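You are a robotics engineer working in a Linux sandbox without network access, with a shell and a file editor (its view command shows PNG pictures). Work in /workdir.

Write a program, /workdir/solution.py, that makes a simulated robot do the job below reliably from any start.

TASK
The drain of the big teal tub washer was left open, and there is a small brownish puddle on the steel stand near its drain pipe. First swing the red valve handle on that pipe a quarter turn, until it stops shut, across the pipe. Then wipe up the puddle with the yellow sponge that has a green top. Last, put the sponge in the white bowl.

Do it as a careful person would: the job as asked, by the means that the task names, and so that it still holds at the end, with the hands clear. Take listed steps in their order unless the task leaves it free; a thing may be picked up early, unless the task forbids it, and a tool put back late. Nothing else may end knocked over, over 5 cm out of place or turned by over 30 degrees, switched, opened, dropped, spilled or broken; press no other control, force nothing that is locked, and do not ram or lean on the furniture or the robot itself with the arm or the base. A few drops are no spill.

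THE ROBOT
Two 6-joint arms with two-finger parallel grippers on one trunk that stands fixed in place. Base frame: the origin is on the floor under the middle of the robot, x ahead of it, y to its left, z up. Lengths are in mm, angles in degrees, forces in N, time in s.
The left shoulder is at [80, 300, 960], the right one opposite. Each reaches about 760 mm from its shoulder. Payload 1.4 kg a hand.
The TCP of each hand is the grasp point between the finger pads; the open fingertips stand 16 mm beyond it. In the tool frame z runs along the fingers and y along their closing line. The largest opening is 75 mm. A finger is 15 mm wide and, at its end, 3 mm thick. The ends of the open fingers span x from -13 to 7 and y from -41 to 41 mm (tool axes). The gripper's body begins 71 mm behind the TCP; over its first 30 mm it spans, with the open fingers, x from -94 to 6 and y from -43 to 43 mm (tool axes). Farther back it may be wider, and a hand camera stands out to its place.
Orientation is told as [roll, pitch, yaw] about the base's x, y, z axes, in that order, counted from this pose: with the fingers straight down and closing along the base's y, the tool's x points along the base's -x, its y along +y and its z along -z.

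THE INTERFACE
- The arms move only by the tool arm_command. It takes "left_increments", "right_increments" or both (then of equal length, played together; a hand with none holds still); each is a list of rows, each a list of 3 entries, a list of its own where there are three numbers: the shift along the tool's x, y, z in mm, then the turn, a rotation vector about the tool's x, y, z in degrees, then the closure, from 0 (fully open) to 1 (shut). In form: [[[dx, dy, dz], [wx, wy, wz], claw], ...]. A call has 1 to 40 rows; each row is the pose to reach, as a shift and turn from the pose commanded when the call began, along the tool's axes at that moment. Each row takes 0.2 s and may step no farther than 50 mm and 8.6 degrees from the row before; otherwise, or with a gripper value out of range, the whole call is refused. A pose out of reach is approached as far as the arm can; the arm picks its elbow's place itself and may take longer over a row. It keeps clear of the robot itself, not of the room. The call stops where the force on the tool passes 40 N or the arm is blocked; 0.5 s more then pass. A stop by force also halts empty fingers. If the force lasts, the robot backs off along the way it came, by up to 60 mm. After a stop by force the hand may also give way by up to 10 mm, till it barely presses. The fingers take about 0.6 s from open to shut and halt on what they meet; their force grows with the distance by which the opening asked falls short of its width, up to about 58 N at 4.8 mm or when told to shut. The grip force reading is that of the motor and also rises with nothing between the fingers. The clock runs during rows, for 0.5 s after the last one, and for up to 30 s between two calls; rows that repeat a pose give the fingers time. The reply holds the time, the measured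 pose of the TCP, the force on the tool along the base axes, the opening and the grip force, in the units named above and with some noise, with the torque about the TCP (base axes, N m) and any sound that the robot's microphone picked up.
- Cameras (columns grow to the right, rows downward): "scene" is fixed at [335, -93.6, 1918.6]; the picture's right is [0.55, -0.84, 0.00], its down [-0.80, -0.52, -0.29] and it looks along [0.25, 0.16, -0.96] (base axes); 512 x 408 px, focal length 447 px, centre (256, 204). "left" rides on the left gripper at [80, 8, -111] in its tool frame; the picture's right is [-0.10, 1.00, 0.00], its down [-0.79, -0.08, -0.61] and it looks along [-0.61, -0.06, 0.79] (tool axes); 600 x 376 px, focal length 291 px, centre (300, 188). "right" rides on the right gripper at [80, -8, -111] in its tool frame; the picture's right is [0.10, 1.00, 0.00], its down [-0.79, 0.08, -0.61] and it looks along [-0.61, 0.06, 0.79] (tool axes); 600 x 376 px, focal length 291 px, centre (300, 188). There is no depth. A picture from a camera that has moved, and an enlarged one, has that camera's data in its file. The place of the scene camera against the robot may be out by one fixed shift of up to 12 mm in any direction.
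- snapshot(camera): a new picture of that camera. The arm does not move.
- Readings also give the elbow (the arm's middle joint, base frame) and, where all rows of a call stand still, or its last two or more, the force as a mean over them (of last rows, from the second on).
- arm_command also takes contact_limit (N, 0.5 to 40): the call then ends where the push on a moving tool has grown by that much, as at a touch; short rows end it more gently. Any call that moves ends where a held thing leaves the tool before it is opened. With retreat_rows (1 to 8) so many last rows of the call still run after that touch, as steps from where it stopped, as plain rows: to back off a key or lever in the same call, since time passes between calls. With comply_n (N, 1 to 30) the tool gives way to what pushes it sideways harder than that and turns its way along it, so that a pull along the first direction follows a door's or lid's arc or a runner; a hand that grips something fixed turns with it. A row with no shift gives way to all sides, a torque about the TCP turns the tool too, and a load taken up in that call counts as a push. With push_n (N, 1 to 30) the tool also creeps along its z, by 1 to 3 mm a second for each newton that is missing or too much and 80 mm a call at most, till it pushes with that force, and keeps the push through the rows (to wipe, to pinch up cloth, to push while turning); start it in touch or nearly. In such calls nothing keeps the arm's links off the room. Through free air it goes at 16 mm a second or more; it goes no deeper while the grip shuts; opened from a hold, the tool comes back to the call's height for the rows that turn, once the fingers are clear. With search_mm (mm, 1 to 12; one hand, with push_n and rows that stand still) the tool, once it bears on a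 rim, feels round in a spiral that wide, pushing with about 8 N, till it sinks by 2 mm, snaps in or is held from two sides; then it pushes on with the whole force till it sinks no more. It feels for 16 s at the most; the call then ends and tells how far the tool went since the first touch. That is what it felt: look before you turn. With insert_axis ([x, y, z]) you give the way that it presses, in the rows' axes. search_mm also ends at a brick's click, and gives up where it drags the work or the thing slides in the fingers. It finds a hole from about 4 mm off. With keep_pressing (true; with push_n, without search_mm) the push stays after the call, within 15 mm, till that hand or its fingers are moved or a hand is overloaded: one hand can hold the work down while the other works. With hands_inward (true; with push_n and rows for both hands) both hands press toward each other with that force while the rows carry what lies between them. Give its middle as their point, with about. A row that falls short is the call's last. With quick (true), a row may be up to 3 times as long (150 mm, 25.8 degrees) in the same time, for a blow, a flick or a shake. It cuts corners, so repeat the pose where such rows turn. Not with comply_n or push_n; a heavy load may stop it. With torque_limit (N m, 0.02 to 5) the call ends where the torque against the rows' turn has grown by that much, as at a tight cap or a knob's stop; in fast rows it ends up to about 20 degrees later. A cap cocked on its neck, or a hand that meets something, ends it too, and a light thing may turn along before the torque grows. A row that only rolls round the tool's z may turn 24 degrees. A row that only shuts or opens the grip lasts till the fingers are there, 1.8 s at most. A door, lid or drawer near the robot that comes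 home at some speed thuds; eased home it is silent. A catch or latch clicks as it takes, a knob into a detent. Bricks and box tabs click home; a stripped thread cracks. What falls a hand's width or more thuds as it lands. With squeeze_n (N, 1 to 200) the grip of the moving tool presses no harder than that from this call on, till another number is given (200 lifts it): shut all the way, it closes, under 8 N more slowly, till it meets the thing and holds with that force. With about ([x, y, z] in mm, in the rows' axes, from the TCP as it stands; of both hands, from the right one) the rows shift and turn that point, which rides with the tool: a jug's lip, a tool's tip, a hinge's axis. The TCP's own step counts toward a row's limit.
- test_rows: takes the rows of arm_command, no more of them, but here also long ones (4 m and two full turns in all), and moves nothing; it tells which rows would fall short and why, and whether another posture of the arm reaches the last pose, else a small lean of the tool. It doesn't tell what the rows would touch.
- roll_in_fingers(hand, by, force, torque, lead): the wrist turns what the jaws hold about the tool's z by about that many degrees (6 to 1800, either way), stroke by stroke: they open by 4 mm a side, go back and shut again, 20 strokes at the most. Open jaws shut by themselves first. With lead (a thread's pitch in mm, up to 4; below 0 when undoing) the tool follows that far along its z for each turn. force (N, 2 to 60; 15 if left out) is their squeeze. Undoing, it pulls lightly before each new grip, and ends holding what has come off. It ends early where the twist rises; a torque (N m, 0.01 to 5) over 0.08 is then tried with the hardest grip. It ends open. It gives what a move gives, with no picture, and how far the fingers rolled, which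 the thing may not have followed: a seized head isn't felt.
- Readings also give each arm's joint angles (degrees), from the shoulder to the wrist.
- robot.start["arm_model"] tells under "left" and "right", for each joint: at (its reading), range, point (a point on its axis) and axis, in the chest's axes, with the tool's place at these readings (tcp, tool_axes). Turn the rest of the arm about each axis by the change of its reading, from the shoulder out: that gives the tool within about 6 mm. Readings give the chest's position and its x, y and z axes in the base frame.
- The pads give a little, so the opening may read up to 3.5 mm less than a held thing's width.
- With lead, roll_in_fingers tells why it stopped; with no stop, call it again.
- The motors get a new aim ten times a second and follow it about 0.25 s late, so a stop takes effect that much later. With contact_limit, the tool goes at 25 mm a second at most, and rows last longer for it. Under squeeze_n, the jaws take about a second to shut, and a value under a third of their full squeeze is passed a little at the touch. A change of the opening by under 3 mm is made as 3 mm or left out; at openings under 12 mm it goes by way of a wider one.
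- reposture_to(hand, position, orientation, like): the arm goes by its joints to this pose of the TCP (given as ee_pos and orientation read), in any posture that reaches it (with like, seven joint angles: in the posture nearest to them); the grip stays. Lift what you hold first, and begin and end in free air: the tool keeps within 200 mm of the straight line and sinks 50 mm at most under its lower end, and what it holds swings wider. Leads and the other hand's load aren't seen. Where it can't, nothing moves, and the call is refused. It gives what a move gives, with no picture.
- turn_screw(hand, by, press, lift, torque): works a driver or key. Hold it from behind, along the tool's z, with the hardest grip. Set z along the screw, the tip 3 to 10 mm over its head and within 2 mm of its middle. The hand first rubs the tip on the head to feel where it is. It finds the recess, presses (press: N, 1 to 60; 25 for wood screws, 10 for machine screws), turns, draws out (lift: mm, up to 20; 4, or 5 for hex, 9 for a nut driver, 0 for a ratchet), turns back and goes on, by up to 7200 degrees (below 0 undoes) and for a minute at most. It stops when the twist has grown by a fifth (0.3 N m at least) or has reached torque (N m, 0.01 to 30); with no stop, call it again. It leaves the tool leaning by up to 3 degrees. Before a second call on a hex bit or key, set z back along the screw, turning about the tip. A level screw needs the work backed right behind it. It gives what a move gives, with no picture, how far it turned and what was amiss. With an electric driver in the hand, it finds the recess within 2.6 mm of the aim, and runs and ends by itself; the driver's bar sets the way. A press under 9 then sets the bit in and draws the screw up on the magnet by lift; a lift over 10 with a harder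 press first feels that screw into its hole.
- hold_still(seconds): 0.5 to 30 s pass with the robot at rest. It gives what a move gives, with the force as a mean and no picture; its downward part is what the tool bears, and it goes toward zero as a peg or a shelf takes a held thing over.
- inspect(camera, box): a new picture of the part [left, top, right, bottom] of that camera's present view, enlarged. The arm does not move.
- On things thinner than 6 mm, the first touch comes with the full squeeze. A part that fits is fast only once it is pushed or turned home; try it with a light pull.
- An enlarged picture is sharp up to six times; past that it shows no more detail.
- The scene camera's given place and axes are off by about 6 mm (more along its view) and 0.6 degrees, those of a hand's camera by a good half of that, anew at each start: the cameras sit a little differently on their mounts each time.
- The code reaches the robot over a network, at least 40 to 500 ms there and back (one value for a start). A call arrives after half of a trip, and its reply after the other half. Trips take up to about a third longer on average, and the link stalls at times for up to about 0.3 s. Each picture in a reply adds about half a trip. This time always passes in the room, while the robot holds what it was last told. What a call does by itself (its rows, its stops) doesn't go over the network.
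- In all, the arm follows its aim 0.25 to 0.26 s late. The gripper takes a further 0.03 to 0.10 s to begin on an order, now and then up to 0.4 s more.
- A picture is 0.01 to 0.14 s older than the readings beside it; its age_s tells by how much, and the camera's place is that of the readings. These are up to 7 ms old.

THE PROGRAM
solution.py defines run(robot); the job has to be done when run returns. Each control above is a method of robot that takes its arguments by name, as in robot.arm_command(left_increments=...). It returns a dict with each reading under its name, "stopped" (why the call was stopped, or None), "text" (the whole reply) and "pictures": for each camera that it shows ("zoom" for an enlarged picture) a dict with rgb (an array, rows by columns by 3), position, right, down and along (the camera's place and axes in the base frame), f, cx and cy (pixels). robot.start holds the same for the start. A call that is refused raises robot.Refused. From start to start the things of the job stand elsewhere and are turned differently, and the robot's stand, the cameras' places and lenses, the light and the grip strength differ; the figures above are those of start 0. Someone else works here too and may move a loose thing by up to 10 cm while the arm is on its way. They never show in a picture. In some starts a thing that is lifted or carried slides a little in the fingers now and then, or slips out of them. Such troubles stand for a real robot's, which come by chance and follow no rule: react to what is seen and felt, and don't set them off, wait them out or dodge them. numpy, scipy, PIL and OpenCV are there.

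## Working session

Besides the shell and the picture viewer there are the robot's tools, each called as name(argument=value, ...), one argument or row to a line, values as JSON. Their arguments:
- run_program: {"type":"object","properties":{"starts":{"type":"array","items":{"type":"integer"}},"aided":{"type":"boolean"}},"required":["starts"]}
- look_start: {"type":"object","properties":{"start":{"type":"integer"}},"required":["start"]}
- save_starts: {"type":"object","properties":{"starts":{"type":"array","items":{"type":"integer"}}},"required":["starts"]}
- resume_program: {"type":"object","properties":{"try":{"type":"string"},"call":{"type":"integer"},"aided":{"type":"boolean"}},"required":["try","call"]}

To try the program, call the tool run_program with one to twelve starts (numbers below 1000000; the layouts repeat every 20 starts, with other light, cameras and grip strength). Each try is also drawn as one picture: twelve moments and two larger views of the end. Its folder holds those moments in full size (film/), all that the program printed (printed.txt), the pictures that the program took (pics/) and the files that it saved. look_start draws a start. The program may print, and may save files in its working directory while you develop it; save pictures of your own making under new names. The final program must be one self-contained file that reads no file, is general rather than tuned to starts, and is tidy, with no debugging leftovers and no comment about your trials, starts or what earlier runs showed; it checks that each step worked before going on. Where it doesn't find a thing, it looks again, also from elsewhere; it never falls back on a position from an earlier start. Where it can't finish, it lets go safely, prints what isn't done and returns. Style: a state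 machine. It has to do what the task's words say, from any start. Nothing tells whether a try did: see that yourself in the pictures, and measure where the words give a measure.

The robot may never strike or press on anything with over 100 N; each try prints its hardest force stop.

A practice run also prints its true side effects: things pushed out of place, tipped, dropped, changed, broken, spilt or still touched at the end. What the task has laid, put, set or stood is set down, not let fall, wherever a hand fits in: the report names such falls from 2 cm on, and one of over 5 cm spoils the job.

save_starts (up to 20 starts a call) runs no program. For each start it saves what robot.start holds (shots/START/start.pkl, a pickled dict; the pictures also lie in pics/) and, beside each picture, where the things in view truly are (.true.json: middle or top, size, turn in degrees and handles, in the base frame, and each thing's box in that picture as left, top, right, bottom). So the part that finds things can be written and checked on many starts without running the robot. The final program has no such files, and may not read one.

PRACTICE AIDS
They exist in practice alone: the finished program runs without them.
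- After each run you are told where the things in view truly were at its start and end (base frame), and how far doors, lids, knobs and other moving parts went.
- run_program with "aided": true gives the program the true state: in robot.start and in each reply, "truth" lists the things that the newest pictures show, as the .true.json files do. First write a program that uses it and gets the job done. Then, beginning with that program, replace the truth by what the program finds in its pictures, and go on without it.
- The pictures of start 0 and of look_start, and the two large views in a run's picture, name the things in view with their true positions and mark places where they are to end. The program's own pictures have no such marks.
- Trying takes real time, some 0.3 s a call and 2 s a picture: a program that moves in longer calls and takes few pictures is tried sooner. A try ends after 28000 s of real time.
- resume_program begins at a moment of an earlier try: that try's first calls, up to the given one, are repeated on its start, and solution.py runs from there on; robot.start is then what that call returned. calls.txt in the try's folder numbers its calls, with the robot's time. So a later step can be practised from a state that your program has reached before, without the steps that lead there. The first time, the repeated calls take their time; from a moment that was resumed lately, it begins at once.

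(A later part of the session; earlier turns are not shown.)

```bash
cd /workdir && cat src/4_arm.py src/5_plan.py
```

```text
# ---------------------------------------------------------------- moving an arm

def travel(side, path):
    """The tool's shifts and turns from each set of joint angles to the next."""
    tcp, axes = forward(side, path)
    return length(np.diff(tcp, axis=0)), length(to_rotvec(axes[1:] @ np.swapaxes(axes[:-1], 1, 2)))


def between(start, end, count):
    """So many evenly spaced steps that lead from start to end."""
    return np.linspace(start, end, int(max(1, np.ceil(count))) + 1)[1:]


class Arm:
    """One arm. Its methods take and give true joint angles: the readings plus their estimated errors.

    The joints are springs with friction. So the aim that is sent leads the target by the friction,
    by the sag, and by the give under the force that the tool is to exert.
    """

    FRICTION = np.array([0.2, 0.88, 0.48, 0.38, 0.33, 0.32])
    SAG = np.array([0, 0, 0.38, -0.19, 0, 0])
    STIFFNESS = np.radians([80e3, 80e3, 80e3, 10e3, 10e3, 10e3])

    def __init__(self, robot, side, belief):
        self.robot, self.side, self.belief = robot, side, belief
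        self.claw = 0.0
        self.load = None
        self.read(robot.start)
        self.start_afresh(aim_known=False)

    def start_afresh(self, aim_known):
        self.aim, self.target, self.aim_known = self.read_q.copy(), self.read_q.copy(), aim_known
        self.lead, self.trim, self.push = np.zeros(6), np.zeros(6), np.zeros(3)

    def read(self, reply):
        sign, raw = SIDES[self.side], reply[self.side + "_joint angles"]
        self.read_q = np.array([-sign * raw[0], raw[1], raw[3], raw[4], -sign * (raw[5] - 90), -sign * raw[6]])
        self.opening = reply[self.side + "_grip_width"]
        self.reply = reply

    @property
    def q(self):
        return self.read_q + self.belief[self.side]

    @property
    def pose(self):
        return forward(self.side, self.q)

    @property
    def goal(self):
        """Where the arm was last told to be."""
        return self.target + self.belief[self.side]

    def give(self, q, push):
        """By how much the joints yield when the tool exerts this force."""
        nudged = forward(self.side, q + 0.01 * np.eye(6))[0] - forward(self.side, q)[0]
        return np.degrees(nudged / 0.01) @ push / self.STIFFNESS

    def send(self, aims, **options):
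        """Play joint-angle aims as rows; tells whether all of them ran."""
        aims = np.vstack([self.aim, aims])
        shifts, swings = travel(self.side, aims)
        aims = np.vstack([between(a, b, max(shift / 44, swing / 7.5))
                          for a, b, shift, swing in zip(aims, aims[1:], shifts, swings)])
        for first in range(0, len(aims), 40):
            tcp, axes = forward(self.side, self.aim)
            part = aims[first:first + 40]
            rows = [[((p - tcp) @ axes).tolist(), to_rotvec(axes.T @ r).tolist(), self.claw]
                    for p, r in zip(*forward(self.side, part))]
            self.read(self.robot.arm_command(**{self.side + "_increments": rows}, **options))
            self.aim = part[-1]
            if self.reply["stopped"] or "out of reach" in self.reply["text"]:
                self.start_afresh(aim_known=False)
                return False
        return True

    def follow(self, path, speed=120.0, push=(0, 0, 0), **options):
        """Go through joint angles at this speed (mm/s) while the tool's force changes evenly to push."""
        self.renew_aim()
        targets = [self.target]
        for goal in np.atleast_2d(path) - self.belief[self.side]:
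            shifts, swings = travel(self.side, np.linspace(targets[-1], goal, 21))
            targets += list(between(targets[-1], goal, max(100 * shifts.max() / speed, 240 * swings.max() / speed)))
        targets += [targets[-1]] * int(length(push - self.push) / 2.5 + 2 - len(targets))
        aims = []
        for target, force in zip(targets[1:], between(self.push, push, len(targets) - 1)):
            self.lead = np.clip(self.lead + 8 * (target - self.target), -self.FRICTION, self.FRICTION)
            self.target, self.push = target, force
            aims.append(target + self.lead + self.trim - self.SAG + self.give(target, force))
        return self.send(np.clip(aims, JOINT_RANGE[:, 0] + 1, JOINT_RANGE[:, 1] - 1), **options)

    def settle(self, tolerance=2.0):
        """In free air, trim the aim until the readings put the tool where it should be."""
        for _ in range(3):
            tcp, axes = forward(self.side, self.target)
            miss = tcp - forward(self.side, self.read_q)[0]
            shifted, spare = inverse(self.side, tcp + miss * min(0.8, 6 / max(length(miss), 1)), axes)
            if length(miss) < tolerance or spare < 0.5:
                return
            change = shifted - self.target
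            self.trim = self.trim + change
            self.lead = np.clip(self.lead + 8 * change, -self.FRICTION, self.FRICTION)
            self.follow(self.goal)

    def renew_aim(self):
        """After a stop the robot's own aim is not known: give it a new one where the arm is."""
        if not self.aim_known:
            self.start_afresh(aim_known=True)
            tcp, axes = forward(self.side, self.read_q)
            angles = Rotation.from_matrix(axes @ attitude(0, 0).T).as_euler("xyz", degrees=True)
            try:
                self.read(self.robot.reposture_to(hand=self.side, position=tcp.tolist(), orientation=angles.tolist(),
                                                  like=self.reply[self.side + "_joint angles"]))
            except self.robot.Refused:
                self.aim_known = False

    def grip(self, opening, **options):
        self.claw = float(np.clip(1 - opening / WIDEST, 0, 1))
        self.send([self.aim] * 3, **options)

    def line(self, tcp, axes=None, spacing=8.0):
        """Joint angles along a straight way from the present goal to a pose; None if it is out of reach."""
        start, start_axes = forward(self.side, self.goal)
        swing = np.zeros(3) if axes is None else to_rotvec(start_axes.T @ axes)
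        share = between(0, 1, max(length(tcp - start) / spacing, length(swing) / 3))[:, None]
        q, spare = inverse(self.side, start + share * (tcp - start), start_axes @ from_rotvec(share * swing))
        return q if spare.min() > -1 else None

    def picture(self):
        view = View(self.robot.snapshot(camera=self.side)["pictures"][self.side], self.side)
        view.q, view.opening = self.read_q.copy(), self.opening
        camera = self.belief.camera(view, in_tool_frame=True)
        for sign in (1, -1):
            outer, inner, slanted = finger_edges(self.opening, sign)
            view.hide(camera.project(np.vstack([outer[:2], slanted[:2]])), 5)
            view.hide(camera.project(np.vstack([outer[1:], inner[1:], slanted[1:]])), 6)
        view.hide(camera.project(np.array([[7, y, z] for y in (-66, 66) for z in (-56, -90)])), 6)
        self.belief.loosen(self.side, Belief.JOINT_PLAY)
        return view

# ---------------------------------------------------------------- planning

FORK, FORK_RADIUS, FORK_OPENING = np.array([-1.0, 0.0, 1.0]), 29.0, 36.0
GRASP_HEIGHT = 23.0


def cheapest(costs, extra_cost, count=150):
    """Index of the best candidate, once a costly extra term is added for the cheapest few; or None."""
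    best, lowest = None, np.inf
    for i in np.argsort(costs)[:count]:
        if costs[i] >= lowest:
            break
        total = costs[i] + extra_cost(i)
        if total < lowest:
            best, lowest = i, total
    return best


def shortfall(value, wanted, least):
    """A cost that grows as a value falls below what is wanted, and is infinite below the least."""
    return np.where(value < least, np.inf, np.maximum(wanted - value, 0))


def plan_route(room, arm, goal, skip=()):
    """Waypoints from the arm's present goal to a new one, lifted as far as is needed to keep clear."""
    start, shoulder = arm.goal, np.eye(6)[1]
    lifts = sorted(zip(*grid(*[[0, 4, 8, 14, 22, 32]] * 2)), key=sum)
    routes = [[start - first * shoulder, goal - second * shoulder, goal] for first, second in lifts]
    routes += [[start - first * shoulder, np.r_[start[0], TUCKED], np.r_[goal[0], TUCKED], goal - second * shoulder, goal]
               for first, second in lifts]
    for route in routes:
        path = np.vstack([start] + [between(a, b, abs(b - a).max()) for a, b in zip([start] + route, route)])
        gaps = room.gaps(arm.side, path, arm.opening, arm.load, skip).min(1)
        run = np.r_[0, np.cumsum(travel(arm.side, path)[0])]
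        needed = np.minimum(gaps[0] + 0.1 * run, gaps[-1] + 0.1 * (run[-1] - run)).clip(None, 22) - 2
        if (gaps >= needed).all() and (path[:, 1] > JOINT_RANGE[1, 0]).all():
            return route
    raise Trouble("there is no clear way for the arm")


def plan_look(room, arm, point, distance, swing=0.0, roll=0.0):
    """Joint angles that point the fingers at a place from this far, as steeply as they can."""
    off, tilt, back = grid(np.arange(-40, 41, 10), np.arange(15, 66, 5), distance * np.array([1, 1.3, 1.7]))
    axes = attitude(bearing(point - arm_root(arm.side)) + swing + off, tilt, roll)
    q, spare = inverse(arm.side, point - back[:, None] * axes[..., 2], axes)
    costs = tilt + 0.5 * abs(off) + 30 * back / distance + shortfall(spare, 20, 8)
    best = cheapest(costs, lambda i: shortfall(room.gaps(arm.side, q[i], WIDEST, arm.load).min(), 35, 18), 250)
    return None if best is None else q[best]


def plan_swing(room, arm):
    """Joint angles that fork the valve handle and carry it round, and the handle's angle at each.

    The fingers cannot stand upright this far out, so the hand both turns and rolls to keep the
    pads along the handle.
    """
    first, share = room.handle_angle, np.linspace(0, 1, 19)
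    angles = first + share * (SHUT - 24 - first)
    start, end, tilt, rise, ahead = [values[:, None] for values in grid(
        np.arange(-40, 31, 10), np.arange(-70, 11, 10), np.arange(32, 77, 4), [-12, -6, 0], [0, 12, 22])]
    headings, tilts = start + share * (end - start), tilt + share * rise
    across = np.radians(headings - (first - ahead + share * (SHUT - 12 - first + ahead)))
    rolls = np.degrees(np.arctan2(np.sin(across), np.cos(across) * np.cos(np.radians(tilts))))
    axes = attitude(room.heading + headings, tilts, rolls)
    q, spare = inverse(arm.side, room.world(FORK_RADIUS * way(angles) + HANDLE_HEIGHT * UP) - axes @ FORK, axes)
    costs = tilts.mean(1) + 0.2 * abs(rolls).mean(1) + 0.3 * ahead[:, 0] + 0.1 * abs(rolls[:, 0])

    def crowding(i):
        gaps = room.gaps(arm.side, q[i, :1], FORK_OPENING, skip=["handle"]), room.gaps(arm.side, q[i], 18, skip=["handle"])
        return 3 * shortfall(min(gap.min() for gap in gaps), 7, 0)
    best = cheapest(costs + shortfall(spare.min(1), 12, 6), crowding, 300)
    if best is None:
        raise Trouble("the valve handle cannot be reached")
    return q[best], angles


def held_sponge(tilt, behind):
    """Middle of the sponge's foot, and its axes, in the tool frame of a grasp."""
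    axes = attitude(0, tilt).T
    return axes @ [behind, 0, -GRASP_HEIGHT], axes


def sponge_spheres(foot, axes):
    """Points on the sponge's edges, as spheres of no size."""
    rim = SHAPES["yellow"][:16] * [1, 1, 0]
    rim = polyline(np.vstack([rim, rim[0]]), 14)
    points = np.vstack([rim, rim + SPONGE[2] * UP]) @ axes.T + foot
    return np.c_[points, np.zeros(len(points))]


def plan_grasp(room, arm, reach):
    """Joint angles, tilt and distance behind the middle for taking the sponge by its long sides.

    With that grasp the sponge's middle has to get as far from the arm's root as reach, if it can.
    """
    belief = room.belief
    flip, skew, tilt, behind = grid([0, 180], [-5, 0, 5], np.arange(20, 57, 2), np.arange(0, 33, 4))
    headings = belief["sponge"][2] + flip
    axes = attitude(headings + skew, tilt)
    q, spare = inverse(arm.side, belief.place("sponge", GRASP_HEIGHT) - behind[:, None] * way(headings), axes)
    farthest = arm_root(arm.side) * [1, 1, 0] + np.c_[reach - behind, 0 * tilt, belief.top + GRASP_HEIGHT + 0 * tilt]
    later = inverse(arm.side, farthest, attitude(0, tilt))[1]
    costs = 0.5 * abs(tilt - 42) + 0.4 * behind + abs(skew) + shortfall(spare, 14, 5) + 1.5 * np.maximum(14 - later, 0)
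    best = cheapest(costs, lambda i: 1.5 * shortfall(room.gaps(arm.side, q[i], WIDEST, skip=["sponge"]).min(), 7, 3), 500)
    return None if best is None else (q[best], tilt[best], behind[best])


def plan_stroke(room, arm, grasp, spot, half):
    """Joint angles for a wiping stroke over a spot, from near to far and as long as the reach allows."""
    foot, lying = grasp
    out = bearing(spot - arm_root(arm.side))
    swing, short = grid(np.arange(-40, 41, 10), np.arange(0, half + 30, 5))
    axes = (turn(2, out + swing) @ lying.T)[:, None]
    runs = np.linspace(-half - 0.5 * short, half - short, 7, axis=1)
    q, spare = inverse(arm.side, spot + runs[..., None] * way(out) - axes @ foot, axes)
    costs = 0.3 * abs(swing) + short + shortfall(spare.min(1), 10, 5)
    best = cheapest(costs, lambda i: 3 * shortfall(room.gaps(arm.side, q[i], arm.opening, arm.load, ["stand"]).min(), 15, 3))
    return None if best is None else q[best]


def plan_release(room, arm, grasp):
    """Joint angles that hold the sponge as low as it can be over the middle of the bowl."""
    foot, lying = grasp
    floor = np.r_[room.bowl[:2], room.belief.top]
    out = bearing(floor - arm_root(arm.side))
    swing, pitch, short, height = grid(np.arange(-45, 46, 15), np.arange(-18, 19, 3), [0, 5, 10, 15], np.arange(14, 50, 3))
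    axes = turn(2, out + swing) @ turn(1, pitch) @ lying.T
    middle = foot + lying[:, 2] * SPONGE[2] / 2
    places = floor - short[:, None] * way(out) + (height + SPONGE[2] / 2)[:, None] * UP
    q, spare = inverse(arm.side, places - axes @ middle, axes)
    costs = height + 0.7 * short + 0.2 * abs(pitch) + 0.05 * abs(swing) + shortfall(spare, 10, 5)

    def crowding(i):
        hand = min(room.gaps(arm.side, q[i], opening).min() for opening in (arm.opening, WIDEST))
        return 2 * shortfall(hand, 6, 1) + 2 * shortfall(room.gaps(arm.side, q[i], arm.opening, arm.load).min(), 0, -3)
    best = cheapest(costs, crowding, 1500)
    if best is None:
        raise Trouble("the bowl cannot be reached")
    return q[best]
```

```bash
cd /workdir && cat src/6_job.py; cat dev/b.sh; cat dev/hook.py; ls dev
```

```text
# ---------------------------------------------------------------- the job

State = enum.Enum("State", "CLEAR_VIEW FIND_VALVE SHUT_VALVE FIND_PUDDLE FIND_SPONGE SHIFT_SPONGE GRASP_SPONGE "
                           "WIPE CHECK_STAND PUT_IN_BOWL CHECK_BOWL DONE")


class Job:
    """The state machine. Each state is a method that returns the next state."""

    def __init__(self, robot):
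        self.robot, self.belief = robot, Belief()
        self.arms = {side: Arm(robot, side, self.belief) for side in SIDES}
        self.room = self.arm = self.grasp = self.gain = None
        self.spills = []
        self.valve_shut = self.wiped = self.in_bowl = False
        self.fitted = set()

    def run(self):
        state, visits = State.CLEAR_VIEW, collections.Counter()
        while state is not State.DONE:
            visits[state] += 1
            if visits[state] > 4:
                break
            state = getattr(self, state.name.lower())()
        for arm in self.arms.values():
            self.park(arm)

    # -------- looking

    def scene(self, around=None, span=200.0):
        """A picture of the scene camera, or of so many mm round a place, with the arms masked out."""
        if around is None:
            view = self.whole = View(self.robot.snapshot(camera="scene")["pictures"]["scene"], "scene")
        else:
            camera, size = self.belief.camera(self.whole), np.array(self.whole.hidden.shape[::-1])
            half = min(0.5, span / 2 * camera.focal / camera.depth(around) / size[1]) * size
            middle = np.clip(camera.project(around), half, size - half)
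            box = [int(value) for value in np.r_[middle - half, middle + half]]
            view = View(self.robot.inspect(camera="scene", box=box)["pictures"]["zoom"], "scene", self.whole.gain)
        camera = self.belief.camera(view)
        for arm in self.arms.values():
            centres, radii = arm_spheres(arm.side, arm.q, arm.opening)
            for pixel, radius in zip(camera.project(centres), (radii + 12) * camera.focal / camera.depth(centres)):
                cv2.circle(view.hidden, (int(pixel[0]), int(pixel[1])), int(radius), 1, -1)
        return view

    def look(self, arm, point, distance, swing=0.0, roll=0.0):
        """A picture of a place from the hand's camera, or None if the hand cannot get there."""
        goal = plan_look(self.room, arm, point, distance, swing, roll)
        if goal is None:
            return None
        self.move(arm, goal)
        return arm.picture()

    def refine(self, view):
        """Take in the things that stay where they are."""
        self.belief.observe(view, "red")
        if "brown" in self.belief.shapes:
            self.belief.observe(view, "brown")

    def study(self, arm, point, colours, angles):
        """Look at a thing from several sides; tells in how many pictures it was as expected."""
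        views = [view for view in (self.look(arm, point, *angle) for angle in angles) if view]
        if views and arm.side not in self.fitted and self.belief.fit_fingers(views):
            self.fitted.add(arm.side)
        seen = 0
        for view in views:
            seen += self.belief.observe(view, *colours)
            for other in (["red"], ["brown"]):
                if other != colours and other[0] in self.belief.shapes:
                    self.belief.observe(view, *other)
        return seen

    # -------- moving

    def nearest_arm(self, *places):
        return min(self.arms.values(), key=lambda arm: max(length((p - arm_root(arm.side))[:2]) for p in places))

    def move(self, arm, goal, speed=170.0, skip=()):
        arm.renew_aim()
        if not arm.follow(plan_route(self.room, arm, goal, skip), speed):
            raise Trouble("the arm was stopped on its way")

    def slide(self, arm, shift, speed=50.0, **options):
        arm.renew_aim()
        path = arm.line(forward(arm.side, arm.goal)[0] + shift)
        return path is not None and arm.follow(path, speed, **options)

    def park(self, arm):
        goal = np.r_[np.clip(arm.goal[0], -20, 20) + 45 * SIDES[arm.side], TUCKED]
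        if abs(arm.goal - goal)[1:].max() > 5:
            self.move(arm, goal, 220)

    # -------- the states

    def clear_view(self):
        for arm in self.arms.values():
            tcp, axes = arm.pose
            arm.follow(arm.line(np.r_[tcp[:2], max(tcp[2], 975)], axes @ turn(1, -10)))
            arm.follow(np.r_[np.clip(arm.q[0] + 25 * SIDES[arm.side], -70, 70), TUCKED], 220)
        return State.FIND_VALVE

    def find_valve(self):
        belief = self.belief
        view = self.scene()
        pivot, handle, pipe = spot_valve(belief, view)
        belief.restart("valve", [*pivot, handle])
        room = self.room = Room(belief, pipe)
        belief.observe(self.scene(belief.place("valve", HANDLE_HEIGHT), 180), "red")
        belief.restart("sponge", spot_sponge(belief, room, view))
        belief.observe(self.scene(belief.place("sponge", 30), 180), "green", "yellow")
        room.sponge_lies = True
        room.bowl = spot_bowl(belief, room, view)
        self.scene(room.bowl, 260)
        near = self.scene(room.world([-30, 140, 0]), 300)
        spill = spot_spills(belief, room, near, 300)[0]
        belief.restart("puddle", spill.mean(0)[:2])
        belief.shapes["brown"] = (spill - spill.mean(0))[::8]
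        belief.observe(near, "brown")
        self.arm = self.nearest_arm(belief.place("valve"))
        self.study(self.arm, belief.place("valve", HANDLE_HEIGHT), ["red"], [(210, 20, -20), (150, -20, 20), (90, 0, 0)])
        return State.SHUT_VALVE

    def shut_valve(self):
        arm, room, belief = self.arm, self.room, self.belief
        path, angles = plan_swing(room, arm)
        tcp, axes = forward(arm.side, path[0])
        arm.grip(FORK_OPENING)
        self.move(arm, inverse(arm.side, tcp - 24 * axes[:, 2] + 10 * UP, axes)[0], 100)
        belief.observe(arm.picture(), "red")
        path, angles = plan_swing(room, arm)
        arm.follow(arm.line(*forward(arm.side, path[0])), 40)
        arm.settle()
        arm.grip(13)
        near_stop = max(1, np.argmax(angles < SHUT + 8))
        reached = []
        if arm.follow(path[:near_stop], 45):
            for q in path[near_stop:]:
                if not arm.follow(q, 30):
                    break
                tcp, axes = arm.pose
                reached.append(bearing(room.local(tcp + axes @ FORK)))
        arm.follow(arm.q)
        arm.grip(FORK_OPENING)
        arm.aim_known = False
        self.slide(arm, -30 * arm.pose[1][:, 2] + 6 * UP)
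        belief["valve"][2] = room.heading + SHUT
        belief.loosen("valve", [0, 0, 25])
        self.slide(arm, 25 * UP - 15 * arm.pose[1][:, 2], 80)
        arm.grip(WIDEST)
        belief.observe(self.look(arm, belief.place("valve", HANDLE_HEIGHT), 110), "red")
        if room.handle_angle > SHUT + 3:
            return State.SHUT_VALVE
        self.valve_shut = True
        return State.FIND_SPONGE

    def find_sponge(self):
        belief, room = self.belief, self.room
        places = [belief.place("sponge"), belief.place("puddle"), room.bowl]
        arm = self.arm = self.nearest_arm(*places)
        for other in self.arms.values():
            if other is not arm:
                self.park(other)
        self.study(arm, belief.place("sponge", 15), ["green", "yellow"], [(210, -20, -20), (130, 15, 15)])
        return State.GRASP_SPONGE

    def grasp_sponge(self):
        arm, room, belief = self.arm, self.room, self.belief
        reach = max(length((belief.place("puddle") - arm_root(arm.side))[:2]) + 10, length((room.bowl - arm_root(arm.side))[:2]) - 25)
        q, tilt, behind = plan_grasp(room, arm, reach)
        tcp, axes = forward(arm.side, q)
        self.move(arm, inverse(arm.side, tcp + 45 * UP, axes)[0], 120)
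        belief.observe(arm.picture(), "green", "yellow")
        q, tilt, behind = plan_grasp(room, arm, reach)
        tcp, axes = forward(arm.side, q)
        arm.follow(arm.line(tcp + 30 * UP, axes), 60)
        arm.settle()
        arm.follow(arm.line(tcp, axes), 40)
        arm.settle()
        arm.picture()
        arm.grip(0, squeeze_n=25)
        self.grasp = held_sponge(tilt, behind)
        arm.load, room.sponge_lies = sponge_spheres(*self.grasp), False
        self.slide(arm, 30 * UP)
        arm.picture()
        return State.WIPE

    def wipe(self):
        arm, room, belief = self.arm, self.room, self.belief
        spot = belief.place("puddle")
        out = bearing(spot - arm_root(arm.side))
        for lane in (0, -25, 25):
            path = plan_stroke(room, arm, self.grasp, spot + lane * way(out + 90), 30)
            tcp, axes = forward(arm.side, path[0])
            self.move(arm, inverse(arm.side, tcp + 18 * UP, axes)[0], 100)
            arm.follow(path[0], 40)
            arm.follow(path[0], push=-4 * UP)
            arm.follow(path, 50, push=-4 * UP)
            arm.follow(path[::-1], 50, push=-4 * UP)
            arm.follow(path[0])
            self.slide(arm, 18 * UP)
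            self.scene(spot, 300)
        return State.PUT_IN_BOWL

    def put_in_bowl(self):
        arm, room, belief = self.arm, self.room, self.belief
        q = plan_release(room, arm, self.grasp)
        tcp, axes = forward(arm.side, q)
        self.move(arm, inverse(arm.side, tcp + 60 * UP, axes)[0], 100)
        self.scene(room.bowl, 260)
        arm.settle()
        arm.follow(arm.line(tcp, axes), 35)
        arm.settle()
        arm.picture()
        arm.grip(WIDEST)
        arm.load, arm.aim_known = None, False
        self.slide(arm, 50 * UP - 15 * axes[:, 2])
        self.park(arm)
        self.scene()
        self.scene(room.bowl, 260)
        return State.DONE


def run(robot):
    Job(robot).run()
#!/bin/bash
cd /workdir; cat src/[1-6]*.py dev/hook.py ${1:+dev/$1.py} > solution.py; python -c "import ast;ast.parse(open('solution.py').read())"

# ================================================================ development hook
import builtins,pickle,json,time,re,traceback
np.set_printoptions(suppress=True,linewidth=220,precision=1)
_f=open('log.txt','w');_J=[None];_n=[0]
def log(*a): builtins.print(*a,file=_f,flush=True)
def thing(r,n):
    t=[x for x in r.get('truth',[]) if x['name']==n];return t[0] if t else None
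def dump(B,view,tag,room=None,extra=()):
    o=cv2.resize(np.uint8(np.clip(view.rgb[:,:,::-1],0,255)),None,fx=2,fy=2,interpolation=cv2.INTER_CUBIC);cam=B.camera(view)
    def poly(P,c,closed=True): cv2.polylines(o,[np.int32((cam.project(np.array(P,float))+.5)*2*8)],closed,c,1,cv2.LINE_AA,3)
    for col in B.shapes:
        P=B.corners(col)
        if cam.depth(P).min()>20:
            if col=='brown':poly(P,(255,255,0))
            else:
                for h in np.split(P,2):poly(h,(255,255,0))
    if room is not None and room.bowl is not None and cam.depth(room.bowl)>90: poly(room.bowl+BOWL_RIM*way(np.arange(0,360,10)),(255,0,255))
    for P in extra: poly(P,(0,0,255))
    cs,_=cv2.findContours(cv2.resize(view.hidden,None,fx=2,fy=2),cv2.RETR_LIST,cv2.CHAIN_APPROX_SIMPLE);cv2.drawContours(o,cs,-1,(0,160,255),1)
    cv2.imwrite('d%02d_%s.jpg'%(view.n,tag),o)
_pending=[]
def flush():
    while _pending:
        v=_pending.pop(0);J=_J[0];dump(J.belief,v,v.tag,J.room)
        w=View.__new__(View);d=dict(v.__dict__);d['rgb']=np.uint8(np.clip(v.rgb*v.gain,0,255));d['camera']=dict(v.camera.__dict__)
        pickle.dump((d,J.belief.x.copy(),J.room and (J.room.heading,J.room.bowl)),open('v%02d.pkl'%v.n,'wb'))
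def _wrap(owner,name,after=None,before=None):
    f=owner[name] if isinstance(owner,dict) else getattr(owner,name)
    def g(*a,**k):
        if before:before(*a,**k)
        t=time.process_time();r=f(*a,**k);g.dt=time.process_time()-t
        if after:after(r,*a,**k)
        return r
    if isinstance(owner,dict):owner[name]=g
    else:setattr(owner,name,g)
    return g
_state=['']
def _view(v,*a,**k):
    _n[0]+=1;v.n=_n[0];v.tag=_state[0]+'_'+v.source;_pending.append(v);log('   pic',v.n,v.tag)
_wrap(Arm,'picture',_view);_wrap(Job,'scene',_view)
_wrap(Job,'__init__',lambda r,self,robot:_J.__setitem__(0,self))
for _s in State:
    if hasattr(Job,_s.name.lower()):
        _wrap(Job,_s.name.lower(),lambda r,self:flush(),lambda self,_s=_s:(_state.__setitem__(0,_s.name.lower()),log('==',_s.name,'t',max(a.reply['t'] for a in self.arms.values()))))
def _obs(r,B,view,*c,**k):
    log('   obs',view.n,c[0],r,getattr(B,'last',None) and np.array(B.last),B[{'red':'valve','brown':'puddle'}.get(c[0],'sponge')],'top %.1f'%B.top);B.last=None
_wrap(Belief,'observe',_obs)
def _sent(r,a,aims,**k):
    if a.reply['stopped'] or not r or re.search('sound|hear|thud|click',a.reply['text']):log('   !!',a.side,a.reply['stopped'],[l for l in a.reply['text'].split('\n') if re.search('reach|sound|hear|thud|click',l)])
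    p,R=a.pose;J=_J[0];sp=thing(a.reply,'sponge');v=thing(a.reply,'washer drain valve');s=''
    if sp and 'valve' not in _state[0] and 'corners' in sp:
        c=np.array(sp['corners']);e=[c[1]-c[0],c[2]-c[1]];s='sp %s %.0f top %s'%(np.array(sp['centre']),wrap(bearing(max(e,key=length)),180),sp['top_z'])
    if v and 'valve' in _state[0]:s='v %.1f'%v['now']+(' pos %.0f'%bearing(J.room.local(p+R@FORK)) if J.room else '')
    log('  ',a.side[0],'t%.0f'%a.reply['t'],p,'h%.0f t%.0f'%(bearing(R[:,2]),np.degrees(np.arccos(-R[2,2]))),'miss',p-forward(a.side,a.goal)[0],'F',np.round(a.reply[a.side+'_wrist_force']),'w%.1f/%.0f'%(a.opening,a.reply[a.side+'_finger_force']),s)
_wrap(Arm,'send',_sent,lambda *a,**k:flush() if _state[0] not in('find_valve','find_sponge') else None)
for _p in [k for k in list(globals()) if k.startswith('plan_') and k not in('plan_route','plan_look')]:
    _wrap(globals(),_p,lambda r,*a,_p=_p,**k:log('  ',_p,'%.1fs'%globals()[_p].dt,None if r is None else r[1:] if _p=='plan_grasp' else ''))
_run=run
def run(robot):
    try:_run(robot)
    finally:flush()
b.sh
base.py
common.py
e1.py
e2.py
e3.py
e4.py
e5.py
e6.py
e7.py
e8.py
e9.py
fit.pkl
fit1.py
fit_shape.py
hook.py
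k2.py
kin.py
mont.py
quiet.py
t_find.py
t_fing.py
t_fing2.py
t_plinth.py
t_size.py
t_swing.py
t_track.py
t_track2.py
wire.py
```

```bash
cd /workdir && cat dev/e9.py dev/e8.py; cat dev/base.py dev/t_find.py; ls runs runs/010*/ ; cat shots/5/pics/*scene*.true.json 2>/dev/null | head -c 5000; ls shots/5 shots/5/pics
```

```text
Job.shut_valve=lambda self:State.FIND_SPONGE
_study=Job.study
Job.study=lambda self,arm,p,c,an:_study(self,arm,p,c,an) if c!=['red'] else 0
def exp(self):
    arm,room,B=self.arm,self.room,self.belief;side=arm.side;c=B.place('sponge',30);b=bearing(c-arm_root(side));r=length((c-arm_root(side))[:2]);_state[0]='exp'
    def pose(p,R,tip):
        q,sp=inverse(side,p-R@tip,R);log('spare',sp,'gap',room.gaps(side,q,arm.opening,skip=['sponge']).min());return q
    if r<635:
        tip=np.array([7,0,16.]);arm.grip(50);R=attitude(b-28,50)
        self.move(arm,pose(c+25*UP,R,tip));arm.follow(pose(c,R,tip),40)
        for f in(1,2,3):arm.follow(pose(c,R,tip),push=-f*UP)
        arm.picture()
        for k in np.linspace(0,1,5)[1:]:arm.follow(pose(c-50*k*way(b),attitude(b-28+60*k,50),tip),50,push=-3*UP)
        arm.picture();arm.follow(arm.goal);self.slide(arm,40*UP);arm.picture()
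    elif r<700:
        tip=np.array([7,0,16.]);R=attitude(B['sponge'][2]-90,54)
        self.move(arm,pose(c+25*UP,R,tip));arm.follow(pose(c,R,tip),40)
        for f in(2,4,6):arm.follow(pose(c,R,tip),push=-f*UP)
        arm.picture();arm.grip(0,squeeze_n=15);arm.picture();arm.follow(arm.q);self.slide(arm,30*UP);arm.picture();self.scene(c,250)
    else:
        tip=np.array([1,0,16.]);arm.grip(0);p=c-25*way(B['sponge'][2]+180)
        h,t,ro=grid(b+np.arange(-20,41,5),np.arange(50,80,2),[-100,-90,-75,-60,60,75,90,100]);R=attitude(h,t,ro);q,sp=inverse(side,p-R@tip,R)
        i=cheapest(t+shortfall(sp,10,6),lambda i:3*shortfall(room.gaps(side,q[i],0,skip=['sponge']).min(),12,3),500);R=R[i];log(h[i],t[i],ro[i])
        self.move(arm,q[i]-[0,2.5,0,0,0,0]);arm.follow(pose(p,R,tip),40)
        for f in(1,2,3):arm.follow(pose(p,R,tip),push=-f*UP)
        arm.picture()
        for k in np.linspace(0,1,5)[1:]:arm.follow(pose(p-100*k*way(b+55),R,tip),50,push=-3*UP)
        arm.picture();arm.follow(arm.goal);self.slide(arm,40*UP);arm.picture()
    return State.DONE
Job.grasp_sponge=exp
Job.park=lambda self,arm:None
GAP=36.;FORK=np.array([-1,0,1.])
def fork_pose(room,angle,trace,heading,tilt):
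    lead=np.radians(heading-trace)
    roll=np.degrees(np.arctan2(np.sin(lead),np.cos(lead)*np.cos(np.radians(tilt))))
    axes=attitude(room.heading+heading,tilt,roll)
    return room.world(29*way(angle)+HANDLE_HEIGHT*UP)-axes@FORK,axes
def run(robot):
    B,A,room,sc=setup(robot)
    T=thing(robot.start,'washer drain valve');side=min(SIDES,key=lambda s:length((B.place('valve')-arm_root(s))[:2]));a=A[side]
    b=bearing(B.place('valve')-arm_root(side));vs=[]
    for off,roll in(([-170,-30,170],-20),([-130,40,130],20),([-60,15,100],0)):
        q,R=best(a,room,room.world(off),np.zeros(3),grid(b+np.arange(-20,21,5),np.arange(10,70,4),[roll]),75,lambda h,t,r:t+abs(h-b),margin=20)
        a.follow(q,150);vs.append(look(B,a,room,'look'))
        if len(vs)==2: log('fingers',B.fit_fingers(vs),B.last,B[side+' mount'])
    log('valve',B['valve'],B.top,T and T['pivot'],B[side],np.sqrt(np.diag(B.cov))[B.part['valve']])
    first=wrap(B['valve'][2]-room.heading);s=np.linspace(0,1,19);trace=first+s*(-115-first);ang=np.maximum(np.minimum(trace+12,first),-90)
    h0,h1,t=grid(np.arange(-40,31,5),np.arange(-75,1,5),np.arange(16,70,3))
    H=h0[:,None]+s*(h1-h0)[:,None];P,R=fork_pose(room,ang,trace,H,t[:,None]+0*H);Q,sp=inverse(side,P,R)
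    cost=t+.35*(h1-h0)+.15*abs(h0-first);cost[(sp.min(1)<7)|(h1>h0)]=1e9
    for i in np.argsort(cost)[:60]:
        g=room.gaps(side,Q[i],16,skip=('handle',)).min(1);g0=room.gaps(side,Q[i,0],GAP,skip=('handle',)).min()
        if min(g.min(),g0)>1.5:break
    log(h0[i],h1[i],t[i],cost[i],g,g0,Q[i,0],Q[i,-1]);P,R,Q=P[i],R[i],Q[i]
    a.grip(GAP);p=P[0]
    a.follow(inverse(side,p-R[0,:,2]*22+10*UP,R[0])[0],80);look(B,a,room,'pre')
    a.follow(a.line(p,R[0]),40);st(a,'in');a.settle();look(B,a,room,'at')
    a.grip(13);st(a,'gripped')
    for k in range(1,len(s)):
        ok=a.follow(Q[k],50)
        p,Rn=a.pose;pad=room.local(p+Rn@FORK);v=thing(a.reply,'washer drain valve')
        log('trace %.0f hand %.0f pos %.0f true %.1f r %.0f z %.0f'%(trace[k],wrap(bearing(Rn[:,1])-90-room.heading),bearing(pad),v['now']-90,length(pad[:2]),pad[2]),'twist',to_rotvec(Rn@R[k].T),'F',a.reply[side+'_wrist_force'],a.opening,a.reply[side+'_finger_force'],a.reply['stopped'])
        if not ok:break
    dump(B,a.picture(),'end',room)
    a.renew_aim();a.follow(Q[-4]);a.grip(GAP);st(a,'relaxed');p,R=a.pose;a.follow(a.line(p-30*R[:,2]),40);a.follow(a.line(p-40*R[:,2]+25*UP),60)
    B.x[B.part['valve']][2]=room.heading-90;B.loosen('valve',[0,0,20]);look(B,a,room,'after');log(wrap(B['valve'][2]-room.heading))
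    q,R=best(a,room,room.world([-40,-15,150]),np.zeros(3),grid(b+np.arange(-20,21,5),np.arange(10,70,4),[0]),75,lambda h,t,r:t+abs(h-b),margin=20)
    a.follow(q);a.grip(75);look(B,a,room,'after');log(wrap(B['valve'][2]-room.heading))
import numpy as np, cv2, pickle, json
from scipy.spatial.transform import Rotation as Rot
R0=np.diag([-1.,1,-1])
def rpy2R(o): return Rot.from_euler('xyz',o,degrees=True).as_matrix()@R0
def R2rpy(R): return Rot.from_matrix(R@R0.T).as_euler('xyz',degrees=True)
def toolR(yaw,tilt,roll=0):
    return Rot.from_euler('z',yaw,degrees=True).as_matrix()@Rot.from_euler('y',-tilt,degrees=True).as_matrix()@R0@Rot.from_euler('z',roll,degrees=True).as_matrix()
def proj(c,P):
    d=np.asarray(P,float)-c['position']
    z=d@c['along']
    return np.stack([c['cx']+c['f']*(d@c['right'])/z,c['cy']+c['f']*(d@c['down'])/z],-1)
class Arm:
    def __init__(s,robot,side):
        s.robot=robot;s.side=side;s.upd(robot.start);s.claw=0
    def upd(s,r):
        s.r=r;s.p=np.array(r[s.side+'_ee_pos']);s.R=rpy2R(r[s.side+'_orientation']);s.F=np.array(r[s.side+'_wrist_force'])
    def move(s,p,R=None,claw=None,step=30,astep=6,hold=0,**kw):
        if R is None:R=s.R
        if claw is not None:s.claw=claw
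        d=s.R.T@(np.array(p,float)-s.p);w=Rot.from_matrix(s.R.T@R).as_rotvec(degrees=True)
        n=int(max(1,np.ceil(np.linalg.norm(d)/step),np.ceil(np.linalg.norm(w)/astep)))
        rows=[[list(d*(i+1)/n),list(w*(i+1)/n),s.claw] for i in range(n)]
        rows+=[rows[-1]]*hold
        r=s.robot.arm_command(**{s.side+'_increments':rows},**kw)
        s.upd(r)
        print(s.side,'t',r['t'],'to',np.round(p),'at',s.p,'dR',np.round(Rot.from_matrix(R@s.R.T).as_rotvec(degrees=True),1),'F',s.F,'w',r[s.side+'_grip_width'],'q',r[s.side+'_joint angles'],r['stopped'],list(r.get('pictures',{})))
        return r
def zoom(robot,P,half=40):
    c=robot.start['pictures']['scene'];u=proj(c,P)
    b=[int(max(0,u[0]-half)),int(max(0,u[1]-half)),int(min(512,u[0]+half)),int(min(408,u[1]+half))]
    return robot.inspect(camera='scene',box=b)
def thing(r,n):
    t=r['truth']; t=t['things'] if isinstance(t,dict) else t
    return [x for x in t if x['name']==n][0]
import pickle,sys,json,glob,time
for f in sorted(glob.glob('src/[1-4]*.py')):exec(open(f).read())
np.set_printoptions(suppress=True,linewidth=200,precision=0)
for s in map(int,sys.argv[1:]):
    d=pickle.load(open(f'shots/{s}/start.pkl','rb'));T={x['name']:x for x in json.load(open(f'shots/{s}/pics/000_scene.true.json'))['things']}
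    B=Belief();v=View(d['pictures']['scene'],'scene');r=spot_valve(B,v)
    if r is None:print(s,'NO VALVE');continue
    piv,h,pipe=r;B.restart('valve',[*piv,h]);room=Room(B,pipe);e=piv-T['washer drain valve']['pivot'][:2]
    sp=spot_sponge(B,room,v);pu=spot_spills(B,room,v,100);t=time.time();bo=spot_bowl(B,room,v)
    print(s,e,round(wrap(h)),wrap(pipe),'sp',None if sp is None else sp[:2]-e-T['sponge']['centre'][:2],'pud',[(room.local(p.mean(0))[:2],round(area_of(p))) for p in pu],'bowl',None if bo is None else bo[:2]-e-T['enamel bowl']['centre'][:2],round(spot_bowl.last,2),round(time.time()-t,1))
runs:
002_start0
003_start0
003_start7
003_start9
004_start5
005_start0
005_start7
006_start0
006_start7
007_start0
007_start7
007_start9
008_start0
008_start4
009_start0
009_start4
010_start10
011_start5
011_start7
011_start9

runs/010_start10/:
calls.txt
d01_find_valve_scene.jpg
d02_find_valve_scene.jpg
d03_find_valve_scene.jpg
d04_find_valve_scene.jpg
d05_find_valve_scene.jpg
d06_find_valve_right.jpg
d07_find_valve_right.jpg
d08_find_valve_right.jpg
d09_shut_valve_right.jpg
d10_shut_valve_right.jpg
d11_shut_valve_right.jpg
d12_shut_valve_right.jpg
d13_find_sponge_left.jpg
d14_find_sponge_left.jpg
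d15_grasp_sponge_left.jpg
d16_grasp_sponge_left.jpg
d17_grasp_sponge_left.jpg
d18_wipe_scene.jpg
d19_wipe_scene.jpg
d20_wipe_scene.jpg
d21_put_in_bowl_scene.jpg
d22_put_in_bowl_left.jpg
d23_put_in_bowl_scene.jpg
d24_put_in_bowl_scene.jpg
film
film.png
log.txt
pics
printed.txt
solution.py
v01.pkl
v02.pkl
v03.pkl
v04.pkl
v05.pkl
v06.pkl
v07.pkl
v08.pkl
v09.pkl
v10.pkl
v11.pkl
v12.pkl
v13.pkl
v14.pkl
v15.pkl
v16.pkl
v17.pkl
v18.pkl
v19.pkl
v20.pkl
v21.pkl
v22.pkl
v23.pkl
v24.pkl
{"time_s": 0.0, "things": [{"name": "washer drain valve", "centre": [723.0, -130.0, 919.0], "handles": [[738.0, -130.0, 924.0]], "moves": "turns", "axis": [0.0, 0.0, 1.0], "pivot": [710.0, -130.0, 901.0], "now": 90.0, "shut_open": [0.0, 90.0], "box": [166, 314, 178, 346]}, {"name": "sponge", "centre": [788.0, 101.0, 878.0], "corners": [[827.0, 63.0, 891.0], [837.0, 122.0, 879.0], [749.0, 139.0, 865.0], [739.0, 80.0, 879.0]], "top_z": 894.0, "box": [289, 315, 327, 371]}, {"name": "enamel bowl", "centre": [635.0, 188.0, 890.0], "size": [144.0, 140.0, 56.0], "yaw": 104.0, "tilt": 0, "foot_top_z": [862.0, 918.0], "box": [300, 210, 380, 289]}, {"name": "steel beaker", "centre": [640.0, 550.0, 912.0], "size": [68.0, 66.0, 100.0], "yaw": -180.0, "tilt": 0, "foot_top_z": [862.0, 962.0], "box": [504, 212, 512, 237]}, {"name": "blue flannel", "centre": [683.0, -622.0, 865.0], "corners": [[776.0, -722.0, 865.0], [781.0, -525.0, 865.0], [583.0, -518.0, 865.0], [577.0, -715.0, 865.0]], "top_z": 866.0, "own_corners": [[583.0, -518.0, 865.0], [577.0, -715.0, 865.0], [776.0, -722.0, 865.0], [781.0, -525.0, 865.0]], "lies_open": 1.0}]}shots/5:
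pics
start.pkl

shots/5/pics:
000_left.json
000_left.png
000_left.true.json
000_right.json
000_right.png
000_right.true.json
000_scene.json
000_scene.png
000_scene.true.json
```

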